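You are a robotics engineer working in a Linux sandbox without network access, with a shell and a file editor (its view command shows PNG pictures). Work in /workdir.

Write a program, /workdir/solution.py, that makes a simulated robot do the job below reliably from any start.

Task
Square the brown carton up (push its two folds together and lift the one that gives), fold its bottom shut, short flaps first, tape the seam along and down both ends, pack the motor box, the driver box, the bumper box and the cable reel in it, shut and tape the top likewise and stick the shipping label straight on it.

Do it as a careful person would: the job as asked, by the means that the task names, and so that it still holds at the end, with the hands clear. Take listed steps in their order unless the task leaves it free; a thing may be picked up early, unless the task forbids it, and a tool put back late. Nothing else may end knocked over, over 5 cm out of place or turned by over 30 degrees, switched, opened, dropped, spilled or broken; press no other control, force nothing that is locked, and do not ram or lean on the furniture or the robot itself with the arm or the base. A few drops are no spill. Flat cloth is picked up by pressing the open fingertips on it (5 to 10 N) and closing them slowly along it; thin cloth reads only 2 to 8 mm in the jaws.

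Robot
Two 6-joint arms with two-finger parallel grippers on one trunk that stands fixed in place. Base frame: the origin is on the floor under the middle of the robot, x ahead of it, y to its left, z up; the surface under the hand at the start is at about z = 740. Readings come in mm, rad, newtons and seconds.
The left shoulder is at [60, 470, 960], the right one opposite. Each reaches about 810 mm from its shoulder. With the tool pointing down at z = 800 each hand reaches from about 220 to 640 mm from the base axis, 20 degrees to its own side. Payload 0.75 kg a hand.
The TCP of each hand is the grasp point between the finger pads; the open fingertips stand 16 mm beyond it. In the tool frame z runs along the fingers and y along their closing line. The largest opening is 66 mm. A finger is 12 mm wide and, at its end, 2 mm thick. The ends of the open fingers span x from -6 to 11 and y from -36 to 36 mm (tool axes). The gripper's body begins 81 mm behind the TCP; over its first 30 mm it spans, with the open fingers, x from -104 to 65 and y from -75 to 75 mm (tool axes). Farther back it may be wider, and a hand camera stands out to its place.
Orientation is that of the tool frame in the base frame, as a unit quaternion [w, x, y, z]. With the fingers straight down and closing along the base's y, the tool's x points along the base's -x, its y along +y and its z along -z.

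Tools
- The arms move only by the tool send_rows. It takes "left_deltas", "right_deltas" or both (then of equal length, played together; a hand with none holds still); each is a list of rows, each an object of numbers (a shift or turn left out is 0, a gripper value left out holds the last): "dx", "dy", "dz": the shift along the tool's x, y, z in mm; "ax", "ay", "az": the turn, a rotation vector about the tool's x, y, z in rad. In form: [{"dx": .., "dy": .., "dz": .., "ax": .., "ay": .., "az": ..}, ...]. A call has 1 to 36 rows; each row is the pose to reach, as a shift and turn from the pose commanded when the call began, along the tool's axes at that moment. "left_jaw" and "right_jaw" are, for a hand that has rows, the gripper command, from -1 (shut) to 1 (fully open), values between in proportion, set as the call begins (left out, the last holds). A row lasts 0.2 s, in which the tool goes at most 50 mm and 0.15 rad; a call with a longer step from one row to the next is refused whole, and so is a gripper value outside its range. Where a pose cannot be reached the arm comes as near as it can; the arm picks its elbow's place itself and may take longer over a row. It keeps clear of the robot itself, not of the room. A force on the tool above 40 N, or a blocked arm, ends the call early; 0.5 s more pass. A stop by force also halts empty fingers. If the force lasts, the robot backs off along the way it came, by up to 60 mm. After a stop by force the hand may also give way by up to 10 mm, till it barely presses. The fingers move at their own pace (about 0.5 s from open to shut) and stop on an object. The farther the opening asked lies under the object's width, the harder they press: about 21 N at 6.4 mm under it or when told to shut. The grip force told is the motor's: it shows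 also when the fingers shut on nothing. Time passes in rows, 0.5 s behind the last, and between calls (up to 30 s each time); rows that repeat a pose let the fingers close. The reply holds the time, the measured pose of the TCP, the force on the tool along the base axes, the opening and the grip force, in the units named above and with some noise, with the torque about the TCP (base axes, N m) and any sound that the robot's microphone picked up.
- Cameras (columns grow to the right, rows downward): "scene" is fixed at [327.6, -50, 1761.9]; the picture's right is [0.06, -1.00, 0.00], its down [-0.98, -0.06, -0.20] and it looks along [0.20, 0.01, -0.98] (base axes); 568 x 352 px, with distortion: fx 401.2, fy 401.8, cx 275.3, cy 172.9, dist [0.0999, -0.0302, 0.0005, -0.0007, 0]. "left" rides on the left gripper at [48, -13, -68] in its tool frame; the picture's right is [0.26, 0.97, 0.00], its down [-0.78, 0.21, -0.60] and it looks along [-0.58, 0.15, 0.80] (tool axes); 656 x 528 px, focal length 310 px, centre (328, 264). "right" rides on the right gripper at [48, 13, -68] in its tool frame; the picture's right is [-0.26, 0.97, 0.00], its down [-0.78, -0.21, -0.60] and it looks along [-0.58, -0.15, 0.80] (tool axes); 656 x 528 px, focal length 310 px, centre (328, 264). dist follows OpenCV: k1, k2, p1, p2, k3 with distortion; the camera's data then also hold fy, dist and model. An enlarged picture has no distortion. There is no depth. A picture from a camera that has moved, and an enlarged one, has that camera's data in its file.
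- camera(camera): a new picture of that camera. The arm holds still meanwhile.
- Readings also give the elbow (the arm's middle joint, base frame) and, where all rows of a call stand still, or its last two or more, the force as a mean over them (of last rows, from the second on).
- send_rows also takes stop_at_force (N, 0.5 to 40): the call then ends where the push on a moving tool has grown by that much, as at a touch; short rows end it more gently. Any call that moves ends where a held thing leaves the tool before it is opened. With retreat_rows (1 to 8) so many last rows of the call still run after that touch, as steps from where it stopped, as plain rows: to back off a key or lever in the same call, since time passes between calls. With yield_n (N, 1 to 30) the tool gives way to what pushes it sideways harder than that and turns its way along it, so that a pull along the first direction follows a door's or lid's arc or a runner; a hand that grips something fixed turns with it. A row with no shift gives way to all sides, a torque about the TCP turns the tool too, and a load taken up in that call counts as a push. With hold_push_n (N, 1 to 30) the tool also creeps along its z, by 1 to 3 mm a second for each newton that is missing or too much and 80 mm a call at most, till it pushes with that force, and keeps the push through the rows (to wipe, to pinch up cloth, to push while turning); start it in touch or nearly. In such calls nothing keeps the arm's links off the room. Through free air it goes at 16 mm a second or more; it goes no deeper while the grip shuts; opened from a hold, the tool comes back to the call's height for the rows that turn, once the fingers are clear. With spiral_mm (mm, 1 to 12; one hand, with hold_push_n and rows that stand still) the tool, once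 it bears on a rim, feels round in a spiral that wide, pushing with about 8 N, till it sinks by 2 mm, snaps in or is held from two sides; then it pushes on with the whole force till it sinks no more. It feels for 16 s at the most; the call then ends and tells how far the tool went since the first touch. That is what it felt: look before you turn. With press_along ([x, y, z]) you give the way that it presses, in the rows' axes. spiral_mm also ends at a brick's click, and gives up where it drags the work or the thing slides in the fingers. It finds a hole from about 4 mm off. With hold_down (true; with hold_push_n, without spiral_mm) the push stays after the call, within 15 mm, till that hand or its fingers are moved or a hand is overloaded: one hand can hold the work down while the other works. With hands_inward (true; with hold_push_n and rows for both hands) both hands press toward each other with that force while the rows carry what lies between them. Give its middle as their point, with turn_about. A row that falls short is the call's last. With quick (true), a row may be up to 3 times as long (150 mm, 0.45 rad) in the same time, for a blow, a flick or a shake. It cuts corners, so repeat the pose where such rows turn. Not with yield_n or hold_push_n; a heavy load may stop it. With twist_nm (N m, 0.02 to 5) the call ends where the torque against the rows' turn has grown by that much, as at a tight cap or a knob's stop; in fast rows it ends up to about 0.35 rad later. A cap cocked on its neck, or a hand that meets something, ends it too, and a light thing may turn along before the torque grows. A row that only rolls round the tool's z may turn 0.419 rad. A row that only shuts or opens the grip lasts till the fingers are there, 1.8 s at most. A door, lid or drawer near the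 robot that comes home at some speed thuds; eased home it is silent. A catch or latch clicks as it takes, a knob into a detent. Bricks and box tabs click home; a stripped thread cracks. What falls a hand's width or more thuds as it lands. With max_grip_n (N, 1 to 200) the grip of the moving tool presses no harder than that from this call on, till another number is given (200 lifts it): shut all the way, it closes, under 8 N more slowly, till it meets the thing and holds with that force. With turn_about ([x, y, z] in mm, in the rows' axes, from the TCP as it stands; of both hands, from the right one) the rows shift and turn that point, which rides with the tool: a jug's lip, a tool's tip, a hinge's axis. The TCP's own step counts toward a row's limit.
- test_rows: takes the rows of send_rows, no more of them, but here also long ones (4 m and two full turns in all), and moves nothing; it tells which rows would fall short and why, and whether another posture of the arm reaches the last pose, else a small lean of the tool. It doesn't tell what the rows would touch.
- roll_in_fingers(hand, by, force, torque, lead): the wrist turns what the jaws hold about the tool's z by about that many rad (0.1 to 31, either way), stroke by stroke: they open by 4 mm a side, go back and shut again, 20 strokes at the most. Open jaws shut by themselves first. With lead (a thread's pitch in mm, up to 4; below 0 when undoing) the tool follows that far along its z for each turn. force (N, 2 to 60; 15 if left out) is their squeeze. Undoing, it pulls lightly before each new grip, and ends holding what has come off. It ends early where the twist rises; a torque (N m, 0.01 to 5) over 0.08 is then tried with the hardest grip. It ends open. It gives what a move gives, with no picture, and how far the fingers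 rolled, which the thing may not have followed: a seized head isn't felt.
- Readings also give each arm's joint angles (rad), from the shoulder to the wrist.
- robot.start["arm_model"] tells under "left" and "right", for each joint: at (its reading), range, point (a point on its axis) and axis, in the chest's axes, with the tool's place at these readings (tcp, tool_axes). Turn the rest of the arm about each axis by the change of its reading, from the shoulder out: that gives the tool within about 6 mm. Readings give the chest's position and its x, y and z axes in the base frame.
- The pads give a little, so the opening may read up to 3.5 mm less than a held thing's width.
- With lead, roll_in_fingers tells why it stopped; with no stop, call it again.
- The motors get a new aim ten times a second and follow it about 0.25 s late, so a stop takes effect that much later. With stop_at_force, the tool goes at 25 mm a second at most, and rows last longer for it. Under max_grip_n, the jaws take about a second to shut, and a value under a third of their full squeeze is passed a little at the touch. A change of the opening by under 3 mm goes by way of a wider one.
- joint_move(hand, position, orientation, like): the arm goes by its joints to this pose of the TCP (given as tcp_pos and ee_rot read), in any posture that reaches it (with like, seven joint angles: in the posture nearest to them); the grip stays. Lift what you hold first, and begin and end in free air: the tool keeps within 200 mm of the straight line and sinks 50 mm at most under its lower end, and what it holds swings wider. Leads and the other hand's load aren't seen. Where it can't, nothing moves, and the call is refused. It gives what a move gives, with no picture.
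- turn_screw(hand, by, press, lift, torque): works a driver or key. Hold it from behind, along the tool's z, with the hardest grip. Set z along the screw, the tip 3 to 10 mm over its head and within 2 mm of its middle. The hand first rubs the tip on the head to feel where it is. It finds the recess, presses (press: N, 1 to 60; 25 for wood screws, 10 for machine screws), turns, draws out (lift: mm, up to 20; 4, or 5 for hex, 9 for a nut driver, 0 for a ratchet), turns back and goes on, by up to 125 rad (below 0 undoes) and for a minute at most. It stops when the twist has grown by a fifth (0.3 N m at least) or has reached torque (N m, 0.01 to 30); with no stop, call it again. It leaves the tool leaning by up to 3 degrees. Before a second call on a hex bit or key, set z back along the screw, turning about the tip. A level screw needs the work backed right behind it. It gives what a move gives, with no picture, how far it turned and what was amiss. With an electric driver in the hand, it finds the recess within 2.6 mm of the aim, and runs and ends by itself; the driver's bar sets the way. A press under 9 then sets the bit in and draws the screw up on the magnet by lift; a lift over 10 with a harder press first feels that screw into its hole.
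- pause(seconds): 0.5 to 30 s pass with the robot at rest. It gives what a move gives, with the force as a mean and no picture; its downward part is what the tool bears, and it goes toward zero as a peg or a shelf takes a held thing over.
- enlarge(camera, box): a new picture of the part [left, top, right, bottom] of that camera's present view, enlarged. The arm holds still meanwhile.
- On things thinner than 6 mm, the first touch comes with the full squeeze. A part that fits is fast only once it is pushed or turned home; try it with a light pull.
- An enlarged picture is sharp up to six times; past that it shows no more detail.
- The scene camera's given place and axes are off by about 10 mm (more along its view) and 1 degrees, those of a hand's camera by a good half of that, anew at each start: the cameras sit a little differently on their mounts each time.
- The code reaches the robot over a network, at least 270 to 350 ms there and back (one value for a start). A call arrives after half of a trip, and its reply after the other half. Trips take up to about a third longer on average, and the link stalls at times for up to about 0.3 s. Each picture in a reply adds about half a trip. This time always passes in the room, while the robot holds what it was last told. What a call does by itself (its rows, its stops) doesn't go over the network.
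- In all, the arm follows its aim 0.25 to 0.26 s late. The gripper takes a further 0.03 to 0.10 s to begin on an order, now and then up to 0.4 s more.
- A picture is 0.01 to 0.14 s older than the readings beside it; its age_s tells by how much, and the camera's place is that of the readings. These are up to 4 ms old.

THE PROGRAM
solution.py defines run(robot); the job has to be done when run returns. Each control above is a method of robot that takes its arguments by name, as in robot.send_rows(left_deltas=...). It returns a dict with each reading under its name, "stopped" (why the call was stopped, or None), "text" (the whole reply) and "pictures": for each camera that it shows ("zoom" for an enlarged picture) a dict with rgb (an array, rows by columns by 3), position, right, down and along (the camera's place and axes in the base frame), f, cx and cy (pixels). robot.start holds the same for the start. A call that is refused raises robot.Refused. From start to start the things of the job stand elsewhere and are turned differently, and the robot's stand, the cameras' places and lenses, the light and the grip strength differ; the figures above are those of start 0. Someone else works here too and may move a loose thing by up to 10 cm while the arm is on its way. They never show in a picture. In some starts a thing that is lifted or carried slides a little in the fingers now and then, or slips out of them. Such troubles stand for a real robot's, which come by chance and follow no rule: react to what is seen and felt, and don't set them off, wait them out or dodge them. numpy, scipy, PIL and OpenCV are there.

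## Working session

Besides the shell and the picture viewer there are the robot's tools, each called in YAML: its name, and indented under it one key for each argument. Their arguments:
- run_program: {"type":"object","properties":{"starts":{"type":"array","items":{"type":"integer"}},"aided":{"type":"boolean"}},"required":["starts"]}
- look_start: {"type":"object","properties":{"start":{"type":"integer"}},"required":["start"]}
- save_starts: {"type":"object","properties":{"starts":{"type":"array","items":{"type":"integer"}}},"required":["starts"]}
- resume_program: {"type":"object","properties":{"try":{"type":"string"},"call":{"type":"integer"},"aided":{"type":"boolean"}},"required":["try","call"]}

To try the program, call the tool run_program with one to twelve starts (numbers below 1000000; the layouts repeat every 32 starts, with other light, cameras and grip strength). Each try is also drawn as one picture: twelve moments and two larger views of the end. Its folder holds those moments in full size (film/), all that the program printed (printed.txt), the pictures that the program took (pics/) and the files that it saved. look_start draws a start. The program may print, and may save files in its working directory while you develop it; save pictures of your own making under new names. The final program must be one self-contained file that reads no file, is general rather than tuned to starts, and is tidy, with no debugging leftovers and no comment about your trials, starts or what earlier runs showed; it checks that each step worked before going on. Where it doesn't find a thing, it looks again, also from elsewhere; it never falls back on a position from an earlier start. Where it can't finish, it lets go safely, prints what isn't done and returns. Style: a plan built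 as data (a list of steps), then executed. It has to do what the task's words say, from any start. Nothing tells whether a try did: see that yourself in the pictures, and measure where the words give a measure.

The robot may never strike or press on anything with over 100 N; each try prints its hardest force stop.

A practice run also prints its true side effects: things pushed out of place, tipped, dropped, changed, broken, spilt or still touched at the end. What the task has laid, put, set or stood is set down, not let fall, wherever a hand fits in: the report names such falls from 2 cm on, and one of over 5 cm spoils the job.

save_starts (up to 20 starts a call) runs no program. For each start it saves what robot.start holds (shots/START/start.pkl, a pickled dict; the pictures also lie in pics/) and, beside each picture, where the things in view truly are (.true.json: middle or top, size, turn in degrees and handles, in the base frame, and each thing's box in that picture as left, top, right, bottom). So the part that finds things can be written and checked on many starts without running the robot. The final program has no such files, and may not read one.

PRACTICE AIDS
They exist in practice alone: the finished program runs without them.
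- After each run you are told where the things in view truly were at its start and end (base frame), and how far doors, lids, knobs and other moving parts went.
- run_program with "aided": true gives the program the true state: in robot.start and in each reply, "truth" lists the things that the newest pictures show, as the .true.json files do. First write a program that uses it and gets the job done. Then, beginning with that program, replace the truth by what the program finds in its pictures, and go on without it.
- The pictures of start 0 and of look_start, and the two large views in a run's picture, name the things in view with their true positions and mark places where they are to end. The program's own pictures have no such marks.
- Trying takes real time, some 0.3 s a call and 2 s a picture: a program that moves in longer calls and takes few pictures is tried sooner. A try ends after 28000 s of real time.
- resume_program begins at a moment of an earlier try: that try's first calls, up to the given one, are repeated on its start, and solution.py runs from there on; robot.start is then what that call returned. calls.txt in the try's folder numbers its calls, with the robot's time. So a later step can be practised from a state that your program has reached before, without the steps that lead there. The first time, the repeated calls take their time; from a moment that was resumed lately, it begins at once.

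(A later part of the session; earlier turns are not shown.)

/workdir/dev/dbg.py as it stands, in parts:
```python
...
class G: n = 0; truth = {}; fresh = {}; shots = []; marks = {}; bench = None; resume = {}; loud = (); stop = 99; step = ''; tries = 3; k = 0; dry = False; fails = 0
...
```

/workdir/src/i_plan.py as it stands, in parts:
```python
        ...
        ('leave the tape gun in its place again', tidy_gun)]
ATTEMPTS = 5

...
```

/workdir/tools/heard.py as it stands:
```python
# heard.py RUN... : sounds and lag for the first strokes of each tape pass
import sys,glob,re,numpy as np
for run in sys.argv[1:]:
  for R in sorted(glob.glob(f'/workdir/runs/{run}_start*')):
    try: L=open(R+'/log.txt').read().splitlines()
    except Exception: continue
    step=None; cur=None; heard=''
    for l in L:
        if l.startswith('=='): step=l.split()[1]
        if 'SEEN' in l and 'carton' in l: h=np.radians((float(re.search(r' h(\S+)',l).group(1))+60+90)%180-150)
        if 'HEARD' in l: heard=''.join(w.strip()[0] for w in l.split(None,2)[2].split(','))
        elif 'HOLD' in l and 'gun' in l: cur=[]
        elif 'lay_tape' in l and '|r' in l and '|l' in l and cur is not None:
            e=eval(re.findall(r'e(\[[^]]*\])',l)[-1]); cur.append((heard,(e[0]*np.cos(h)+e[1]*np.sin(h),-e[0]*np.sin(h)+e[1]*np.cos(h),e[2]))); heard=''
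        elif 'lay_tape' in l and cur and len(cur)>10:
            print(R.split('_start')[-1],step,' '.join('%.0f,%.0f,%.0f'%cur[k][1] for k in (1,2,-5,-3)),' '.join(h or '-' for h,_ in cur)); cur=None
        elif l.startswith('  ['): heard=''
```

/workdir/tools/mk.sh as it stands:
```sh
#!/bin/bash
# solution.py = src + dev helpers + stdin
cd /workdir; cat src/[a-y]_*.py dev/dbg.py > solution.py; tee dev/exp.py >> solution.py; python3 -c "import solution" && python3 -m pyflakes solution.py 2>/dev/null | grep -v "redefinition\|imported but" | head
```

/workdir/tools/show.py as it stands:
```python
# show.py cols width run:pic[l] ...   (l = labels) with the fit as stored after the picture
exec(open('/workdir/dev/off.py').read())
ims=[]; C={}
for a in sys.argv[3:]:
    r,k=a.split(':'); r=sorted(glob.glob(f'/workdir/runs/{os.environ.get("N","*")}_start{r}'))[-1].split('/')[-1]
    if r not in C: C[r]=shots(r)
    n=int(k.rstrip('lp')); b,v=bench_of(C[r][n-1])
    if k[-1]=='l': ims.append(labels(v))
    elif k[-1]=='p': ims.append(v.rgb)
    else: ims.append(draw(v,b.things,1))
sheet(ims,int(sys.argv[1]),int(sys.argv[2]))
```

resume_program:
  try: "083_start70"
  call: 190
  aided: true

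```text
start 70: the program ran to its end; ended at 790 s after 103 calls; force stops 0; side effects: none; picture: runs/086_start70/film.png
truly, at the start (base frame, mm): brown carton middle [392.0, -237.0, 742.0], turned -98.0 degrees; motor box middle [355.0, -3.0, 759.0], turned 9.0 degrees; brown carton inside top [350.0, -231.0, 818.0], turned -98.0 degrees; driver box middle [383.0, 123.0, 751.0], turned -131.0 degrees; bumper box middle [607.0, -77.0, 756.0], turned -29.0 degrees; cable reel middle [438.0, -67.0, 757.0], turned 155.0 degrees; shipping label middle [499.0, 78.0, 815.0], turned -87.0 degrees; brown carton back wall middle [372.0, -385.0, 751.0], turned to 178.0 degrees (shut 90.0, open 0.0); brown carton left wall middle [397.0, -202.0, 748.0], turned to 2.0 degrees (shut 90.0, open 0.0); brown carton back top flap middle [458.0, -397.0, 751.0], turned to 0.0 degrees (shut 90.0, open 0.0); brown carton front top flap middle [477.0, -248.0, 742.0], turned to 0.0 degrees (shut 90.0, open 0.0); brown carton left top flap middle [478.0, -213.0, 748.0], turned to 0.0 degrees (shut 90.0, open 0.0); brown carton back bottom flap middle [287.0, -374.0, 751.0], turned to 0.0 degrees (shut 90.0, open 0.0); brown carton front bottom flap middle [306.0, -225.0, 742.0], turned to 0.0 degrees (shut 90.0, open 0.0); brown carton left bottom flap middle [315.0, -191.0, 748.0], turned to 0.0 degrees (shut 90.0, open 0.0); label feeder middle [525.0, 79.0, 777.0], turned -87.0 degrees
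truly, at the end (base frame, mm): brown carton middle [510.0, -61.0, 864.0], turned 141.0 degrees; motor box middle [406.0, 243.0, 759.0], turned -35.0 degrees; brown carton inside top [462.0, -121.0, 906.0], turned 141.0 degrees; driver box middle [305.0, 244.0, 751.0], turned 91.0 degrees; bumper box middle [588.0, 225.0, 756.0], turned -26.0 degrees; cable reel middle [505.0, 242.0, 757.0], turned 129.0 degrees; shipping label middle [499.0, 78.0, 815.0], turned -87.0 degrees; brown carton right bottom flap middle [401.0, -74.0, 908.0], turned to 90.1 degrees (shut 90.0, open 0.0); brown carton right wall middle [373.0, -49.0, 864.0], turned to 87.4 degrees (shut 90.0, open 0.0); brown carton left bottom flap middle [518.0, -164.0, 908.0], turned to 90.1 degrees (shut 90.0, open 0.0); brown carton left wall middle [547.0, -189.0, 864.0], turned to 87.4 degrees (shut 90.0, open 0.0); brown carton back bottom flap middle [433.0, -147.0, 912.0], turned to 90.1 degrees (shut 90.0, open 0.0); brown carton right top flap middle [373.0, -49.0, 782.0], turned to -0.0 degrees (shut 90.0, open 0.0); brown carton front bottom flap middle [486.0, -91.0, 912.0], turned to 90.3 degrees (shut 90.0, open 0.0); brown carton back wall middle [409.0, -177.0, 864.0], turned to 92.6 degrees (shut 90.0, open 0.0); brown carton left top flap middle [547.0, -189.0, 782.0], turned to -0.0 degrees (shut 90.0, open 0.0)
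truly, parts that move: brown carton back wall turns from 90 (shut) to 0 (open) degrees: 178 at the start, 92.6 to 178 on the way, 92.6 at the end; brown carton left wall turns from 90 (shut) to 0 (open) degrees: 2 at the start, 2 to 87.4 on the way, 87.4 at the end; brown carton back top flap turns from 90 (shut) to 0 (open) degrees: 0 at the start, -2.1 to 2.4 on the way, -2.1 at the end; brown carton front top flap turns from 90 (shut) to 0 (open) degrees: 0 at the start, -0.8 to 3.8 on the way, 2.2 at the end; brown carton left top flap turns from 90 (shut) to 0 (open) degrees: 0 at the start, 0 to 0 on the way, -0 at the end; brown carton back bottom flap turns from 90 (shut) to 0 (open) degrees: 0 at the start, 0 to 90.3 on the way, 90.1 at the end; brown carton front bottom flap turns from 90 (shut) to 0 (open) degrees: 0 at the start, 0 to 90.4 on the way, 90.3 at the end; brown carton left bottom flap turns from 90 (shut) to 0 (open) degrees: 0 at the start, 0 to 90.2 on the way, 90.1 at the end
```

```bash
cd /workdir && python3 tools/heard.py 086; grep "ROLL\|HEARD\|FAILED\|^==\|HOLD" runs/086_start70/log.txt | uniq | cut -c1-150 | head -60
```

```text
70 8 -10,2,-1 -12,2,-6 8,-2,0 8,-2,-1 - - r r - r rr r rr - sr - - - s
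70 8 -6,-3,-13 -8,-1,-3 10,-1,-1 8,-2,-1 - - r r - r rrr r rr r r r - - s
== 8 tape the bottom call 190 t=494
   HOLD [-11.1,0.1,-4.5] 3.8deg tape gun [460,-642,869] ERR [-11.5,-3.9,-10.2] yaw 1 tilt 44
   HOLD [0.1,-0.0,-0.1] 0.2deg tape gun [576,-312,1054] ERR [-5.9,-1.2,0.1] yaw 6 tilt 91
      ROLL now [144.2,-66.9,44.2] to [142.0,5.0,0.0] pitch 22 cant 8 grip 21
      ROLL now [144.2,-66.9,44.2] to [136.0,5.0,-50.0] pitch 34 cant 8 grip 21
      ROLL now [135.6,5.6,-50.2] to [126.0,4.6,-50.0] pitch 34 cant 8 grip 20
      ROLL now [110.8,1.6,-45.3] to [126.0,6.7,-19.3] pitch 34 cant 8 grip 21
   HEARD 211 rip
      ROLL now [107.0,1.1,-18.1] to [126.0,9.0,3.0] pitch 30 cant 8 grip 21
   HEARD 212 rip
      ROLL now [104.9,5.9,6.8] to [124.0,8.5,36.0] pitch 20 cant 8 grip 20
      ROLL now [104.9,5.9,6.8] to [100.0,8.5,34.0] pitch 7 cant 0 grip 20
      ROLL now [101.6,10.1,34.0] to [100.0,5.4,14.0] pitch 7 cant 0 grip 21
   HEARD 214 rip
   HEARD 215 rip, rip
   HEARD 218 rip
   HEARD 219 rip, rip
   HEARD 221 snap, rip
   HEARD 225 snap
FAILED the tape has gaps
== 8 tape the bottom call 242 t=649
   HOLD [-6.4,0.1,-1.6] 2.2deg tape gun [473,-639,888] ERR [3.9,-2.2,13.1] yaw 1 tilt 36
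   HOLD [0.1,-0.0,-0.2] 0.1deg tape gun [581,-302,1053] ERR [-0.8,6.2,-1.8] yaw -7 tilt 91
      ROLL now [143.2,-70.9,45.3] to [142.0,10.0,0.0] pitch 22 cant 8 grip 21
      ROLL now [143.2,-70.9,45.3] to [136.0,10.0,-50.0] pitch 32 cant 8 grip 21
      ROLL now [137.5,9.5,-53.4] to [126.0,10.3,-50.0] pitch 34 cant 8 grip 20
      ROLL now [112.9,2.5,-55.2] to [126.0,14.8,-20.8] pitch 32 cant 8 grip 21
   HEARD 267 rip
      ROLL now [111.9,9.0,-18.0] to [126.0,15.4,0.9] pitch 28 cant 8 grip 21
   HEARD 268 rip
      ROLL now [110.2,10.0,1.3] to [124.0,15.4,35.1] pitch 20 cant 8 grip 22
      ROLL now [110.2,10.0,1.3] to [100.0,15.4,33.1] pitch 7 cant 0 grip 22
      ROLL now [102.2,19.7,38.8] to [100.0,9.6,14.0] pitch 7 cant 0 grip 21
   HEARD 270 rip
   HEARD 271 rip, rip, rip
   HEARD 274 rip
   HEARD 275 rip, rip
   HEARD 276 rip
   HEARD 277 rip
   HEARD 278 rip
   HEARD 281 snap
```

```bash
cd /workdir && grep -v ROLL runs/086_start70/log.txt | sed -n 18,62p | cut -c1-190; cat tools/tapes.py | head -30
```

```text
  [202 t=530] lay_tape:1769 |l [375,-80,993] e[-5.3,-2.1,-5.6] F[2,-3,2] w66 |r [567,-294,1141] e[1.9,1.0,-0.6] F[-9,-1,-8] w22
   PIC 6 n=203 scene glimpse:1018
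   SEEN scene 0.87 brown carton [447,-129,864] h-38 [87,90,51,91,53,0,0,0,0] ERR [-5.6,-1.8,-0.0] 0.1deg z[0.0,-0.0,-1.0] true [87,90,52,90,52,-99,2,0,-1]
  [204 t=533] lay_tape:1770 |l [377,-79,964] e[-3.2,-1.9,-0.4] F[0,-1,4] w66
  [205 t=534] lay_tape:1771 |l [377,-76,942] e[-3.7,1.2,-2.2] F[2,-2,9] w65
  [206 t=536] lay_tape:1772 |l [375,-77,929] e[-5.5,0.6,0.6] F[-2,4,21] w44
   PIC 7 n=207 scene glimpse:1018
   SEEN scene 0.86 brown carton [447,-129,864] h-38 [87,90,90,90,90,0,0,0,0] ERR [-6.5,-2.4,-0.0] 0.0deg z[0.0,0.0,-1.0] true [87,90,90,90,90,-99,2,0,-99]
   PIC 8 n=208 right check_hold:1029
   HOLD [0.1,-0.0,-0.1] 0.2deg tape gun [576,-312,1054] ERR [-5.9,-1.2,0.1] yaw 6 tilt 91
  [209 t=542] lay_tape:1783 |l [375,-76,930] e[-4.4,0.8,1.0] F[1,-4,16] w44 |r [658,-297,999] e[0.3,0.4,-0.6] F[-14,1,-5] w22
  [210 t=545] lay_tape:1783 |l [376,-76,930] e[-4.0,1.1,1.2] F[-2,1,17] w44 |r [644,-284,999] e[-6.5,7.5,-0.7] F[18,-3,-4] w24
   HEARD 211 rip
  [211 t=548] lay_tape:1783 |l [376,-76,929] e[-3.9,1.2,0.7] F[-2,1,17] w44 |r [643,-281,1025] e[-7.9,9.2,-5.9] F[-11,-4,-7] w24
   HEARD 212 rip
  [212 t=551] lay_tape:1783 |l [376,-76,929] e[-3.9,1.2,0.7] F[-2,2,17] w44 |r [636,-274,1058] e[-8.1,9.1,-4.3] F[17,-3,-3] w24
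  [213 t=557] lay_tape:1783 |l [376,-76,930] e[-3.6,1.1,1.4] F[0,-1,17] w44 |r [584,-210,1130] e[0.9,0.1,0.3] F[0,0,-7] w22
   HEARD 214 rip
  [214 t=559] lay_tape:1783 |l [376,-76,930] e[-3.6,1.1,1.4] F[1,-1,15] w44 |r [578,-209,1116] e[-2.6,3.5,6.2] F[8,2,10] w22
   HEARD 215 rip, rip
  [215 t=563] lay_tape:1783 |l [376,-76,930] e[-3.6,1.1,1.4] F[0,0,16] w44 |r [487,-142,1125] e[1.1,-1.8,7.4] F[5,1,10] w22
  [216 t=566] lay_tape:1780 |l [460,-54,947] e[0.6,1.1,-2.6] F[-8,7,-1] w20
  [217 t=568] lay_tape:1781 |l [458,-56,930] e[-0.9,-1.3,4.7] F[4,-4,17] w20
   HEARD 218 rip
  [218 t=571] lay_tape:1783 |l [456,-55,930] e[-3.1,0.4,5.1] F[-3,3,18] w20 |r [422,-94,1127] e[7.1,-8.3,8.6] F[6,2,7] w22
   HEARD 219 rip, rip
  [219 t=575] lay_tape:1783 |l [456,-55,930] e[-3.1,0.4,5.1] F[-4,2,19] w20 |r [347,-32,1117] e[8.1,-6.4,5.0] F[0,-5,4] w22
  [220 t=582] lay_tape:1783 |l [456,-55,930] e[-2.8,-0.1,4.7] F[-5,5,18] w20 |r [232,58,1020] e[0.6,-0.8,-2.0] F[1,-9,-4] w22
   HEARD 221 snap, rip
  [221 t=584] lay_tape:1783 |l [454,-54,930] e[-5.0,0.9,4.7] F[-2,3,17] w20 |r [244,49,1022] e[5.1,-6.0,0.1] F[-5,13,-4] w24
  [222 t=586] lay_tape:1783 |l [454,-54,930] e[-5.0,0.9,4.7] F[-3,3,18] w20 |r [245,51,1005] e[4.4,-6.4,-2.5] F[-4,4,-1] w24
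  [223 t=588] lay_tape:1783 |l [454,-54,930] e[-5.2,0.9,4.7] F[-2,2,18] w20 |r [248,53,986] e[5.4,-6.8,-0.9] F[-5,4,-1] w25
  [224 t=590] lay_tape:1783 |l [456,-55,930] e[-2.9,-0.3,4.9] F[1,-1,19] w20 |r [238,65,982] e[1.0,-0.2,-1.2] F[0,-8,-4] w25
   HEARD 225 snap
  [225 t=594] lay_tape:1783 |l [456,-55,930] e[-2.5,-0.4,5.0] F[0,-1,19] w20 |r [308,5,1156] e[-0.5,1.4,2.6] F[0,2,-8] w23
  [226 t=596] lay_tape:1791 |l [485,-24,981] e[1.6,-0.6,5.7] F[-2,2,-3] w20
  [228 t=606] lay_tape:1792 |l [250,580,1077] e[-0.5,-0.0,-2.7] F[3,2,2] w20 |r [313,-675,916] e[-0.6,-0.4,-1.4] F[0,1,-2] w22
  [229 t=608] put_gun_back:1801 |r [401,-670,957] e[2.6,-0.4,-0.3] F[-4,3,-4] w22
  [230 t=610] put_gun_back:1802 |r [397,-669,920] e[-0.7,0.7,-2.4] F[1,0,-1] w22
  [231 t=616] put_gun_back:1804 |r [315,-673,766] e[1.3,1.5,-0.6] F[3,0,2] w22
  [232 t=618] put_gun_back:1806 |r [313,-673,765] e[-0.9,1.7,-1.7] F[0,0,2] w66
  [233 t=620] put_gun_back:1807 |r [308,-675,847] e[0.9,-0.1,-0.1] F[0,1,-3] w66
   PIC 9 n=234 scene find_folded:1650
   SEEN scene 0.78 brown carton [449,-127,864] h-38 [87,90,87,90,89,0,0,0,0]
  [235 t=630] taped:1830 |l [287,-33,967] e[-3.2,-2.5,-1.6] F[-2,6,0] w66 |r [549,-270,995] e[1.0,3.1,3.0] F[-6,-1,-1] w66
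# tapes.py RUN... : check_tape replayed
exec(open('/workdir/dev/off.py').read())
for run in sys.argv[1:]:
  for R in sorted(glob.glob(f'/workdir/runs/{run}_start*')):
    try: S=shots(R.split('/')[-1])
    except Exception: continue
    C=[(k,s) for k,s in enumerate(S) if s['by'].startswith(('check_tape','<listcomp>','taped')) and s['n']>100 and s['camera']!='scene']; o=''
    for pair in zip(C[::2],C[1::2]):
        half=np.vstack([np.linspace((0,0,2),(104,0,2),30),np.linspace((114,0,-8),(114,0,-50),30)]); line=np.vstack([half,half*(-1,1,1)])
        d=np.max([tape_contrast(*bench_of(s),line) for k,s in pair],0); o+=f' [{pair[0][0]+1}] {d.min():.2f}@{line[d.argmin()][0]:.0f},{line[d.argmin()][2]:.0f}'
    print(R.split('/')[-1],o,flush=True)
```

```bash
cd /workdir && python3 tools/tapes.py 086; N=086 python3 tools/show.py 2 640 70:10p 70:11p; python3 tools/heard.py 083 081 080 | awk '{printf "%s %s ", $1,$2; for(i=7;i<=NF;i++) printf "%s ", $i; print ""}'
```

```text
086_start70  [10] 0.08@-114,-9 [13] -0.01@-104,2 [24] 0.50@-114,-30
101 8 - - rr - r rr r rr r r r - - s 
101 18 - r sr - r rr r rr r r r sr - s 
102 8 - - rr - r rr r rr r r r - - s 
102 18 - r sr - r rr r rr r r r sr - s 
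130 8 - - rr - r rr r rr - r r r - s 
168 8 - - rr - r rr r rr - r - r - s 
168 18 - r rsr - r rr r rr - r r sr - s 
20 8 - - rr - r rr r rr r r r - - s 
20 18 - r srr - r rr r rr - r - rsr - s 
31 8 - - rr - r rr r rr - r r - - s 
31 18 - r sr - r rr r rr - r r sr r s 
34 8 - - r - sr rr rr rr - r r - - s 
34 8 - - r - r rr r rr r r r - - s 
40 8 - - r - r rr r rr r r r - - s 
40 18 - r rsrr - r rr rr rr - r - rsr r s 
42 8 - - r - r rr r rr - r r - - s 
42 18 - r sr - r rr r rr r r r sr - s 
48 8 - - rr - r rr rr rr - r r r - s 
48 18 - r rsrr - r rr r rr - r r r - s 
70 8 - - - - r rr r rr r r r - - s 
70 8 - - r - sr rr r rr r r r - - s 
70 8 - - r - sr rr r rr - r r - - s 
70 8 - - r - sr rr r rr r r r - - s 
96 8 - - rr - r rr r rr - r - r - s 
96 18 - r srr - r rr r rr r r r rsr - s 
100 8 - - rr - r rr r rr r r r r - s 
100 18 - r srr - r rr r rr - r r rsr - s 
101 8 - - r - r rr r rr - r r - - s 
101 18 - r r - sr rr r rr r r r sr - s 
101 18 - r rsr - sr rr r rr r r r sr - s 
101 18 - r rsr - sr rr r rr r r r sr - s 
101 18 - r rsr - sr rr r rr r r r sr - s 
101 18 - r rsr - sr rr r rr r r r sr - s 
107 8 - - rr - r rr r rr r r r r - s 
107 18 - r rsrr - r rr r rr - r r r sr s 
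114 8 - - rr - r rr r rr r r r r - s 
114 18 - r rsrr - r rr r rr r r r rsr - s 
117 8 - - rr - r rr r rr r r r r - s 
117 18 - r srr - r rr r rr - r r rsr - s 
125 8 - - rr - r rr r rr - r r r - s 
125 18 - r srr - r rr r rr - r r rsr - s 
31 8 - - rr - r rr r rrr - r r - - s 
31 18 - r rsr - sr rr r rr - r r sr - s 
31 18 - r rsr - sr rr r rr - r r sr - s 
31 18 - r rsrr - r rr r rr - r r sr - s 
80 8 - - rr - r rr r rr - r - r - s 
80 18 - r srr - r rr r rr - r r rsr - s 
97 8 - - rr - r rr r rr r r r r - s 
97 18 - r srr - r rr r rr - r r rsr - s 
99 8 - - rr - r rr r rr - r r r - s 
99 18 - r srr - r rr r rr - r r sr - s 
102 8 - - r - r rr r rr r r r - - s 
102 18 - r rsrr - r rr r rr r r - rsr - s 
113 8 - - rr - r rr r rr - r r - - s 
113 18 - r rsrr - r rr r rr - r - rsr - s 
128 8 - - rr - r rr r rr r r r r - s 
128 18 - r rsrr - r rr r rr r r r rsr - s 
24 8 - - rr - r rr r rr r r r - - s 
24 18 - r rsr - r rr r rr - r r sr - s 
25 8 - - rr - r rr r rr - r r r - s 
25 18 - r rsrr - r rr r rr - r r rsr - s 
26 8 - - rr - r rr rr rr - r r - - s 
26 18 - r sr - r rr r rr r r r sr - s 
27 8 - - rr - r rr rr rr - r r - - s 
27 18 - r rsrr - r rr rr r r r r sr r s 
29 8 - - rr - r rr r rr r r - r - s 
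29 18 - r rsrr - r rr r rr - r r rsr - s 
30 8 - - rr - r rr r rr r r r - - s 
30 18 - r rsrr - r rr r rr r r - rsr - s 
77 8 - - rr - r rr rr rr - r r r - s 
77 18 - r rsrr - r rr r rr r r r rsr - s 
```

View /workdir/v/a.png

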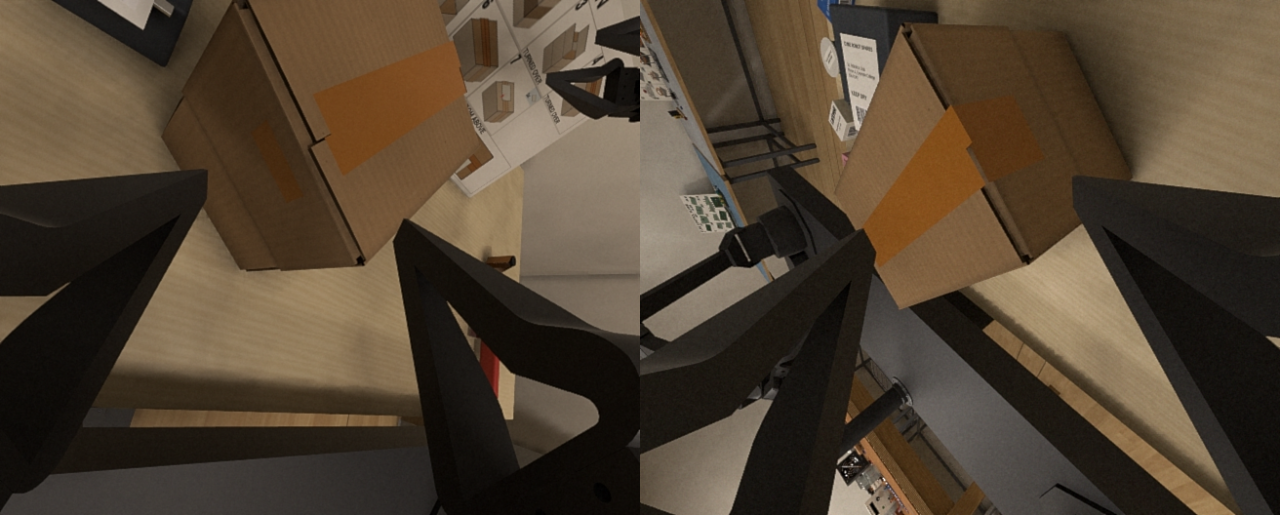

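```bash
cd /workdir && sed -i 's/^ATTEMPTS = 5/ATTEMPTS = 7/' src/i_plan.py && tools/mk.sh <<E
G.tries=10
E
(timeout 280 python3 tools/dry.py 2 30 6 2>&1 | tail -12 | cut -c1-250) & (timeout 280 python3 tools/smoke.py 083_start130 2>&1 | tail -3 | cut -c1-250); wait; mkdir -p dev/bak/src087 && cp src/* dev/bak/src087/
```

```text
RuntimeError: generator raised StopIteration
                                                                                                                                                                                                                                                          
tape gun [562,-553,769] ERR [-1.1,-3.0,0.0] yaw 1 tilt 0
2 t=908 n=268 [[444, -152, -38], [372, -20, -68]] limit r1@carry:327 0.0014
30 t=921 n=276 [[444, -110, -43], [390, -2, -64]] 
6 t=997 n=294 [[444, -122, -42], [360, -32, -70]] 
```

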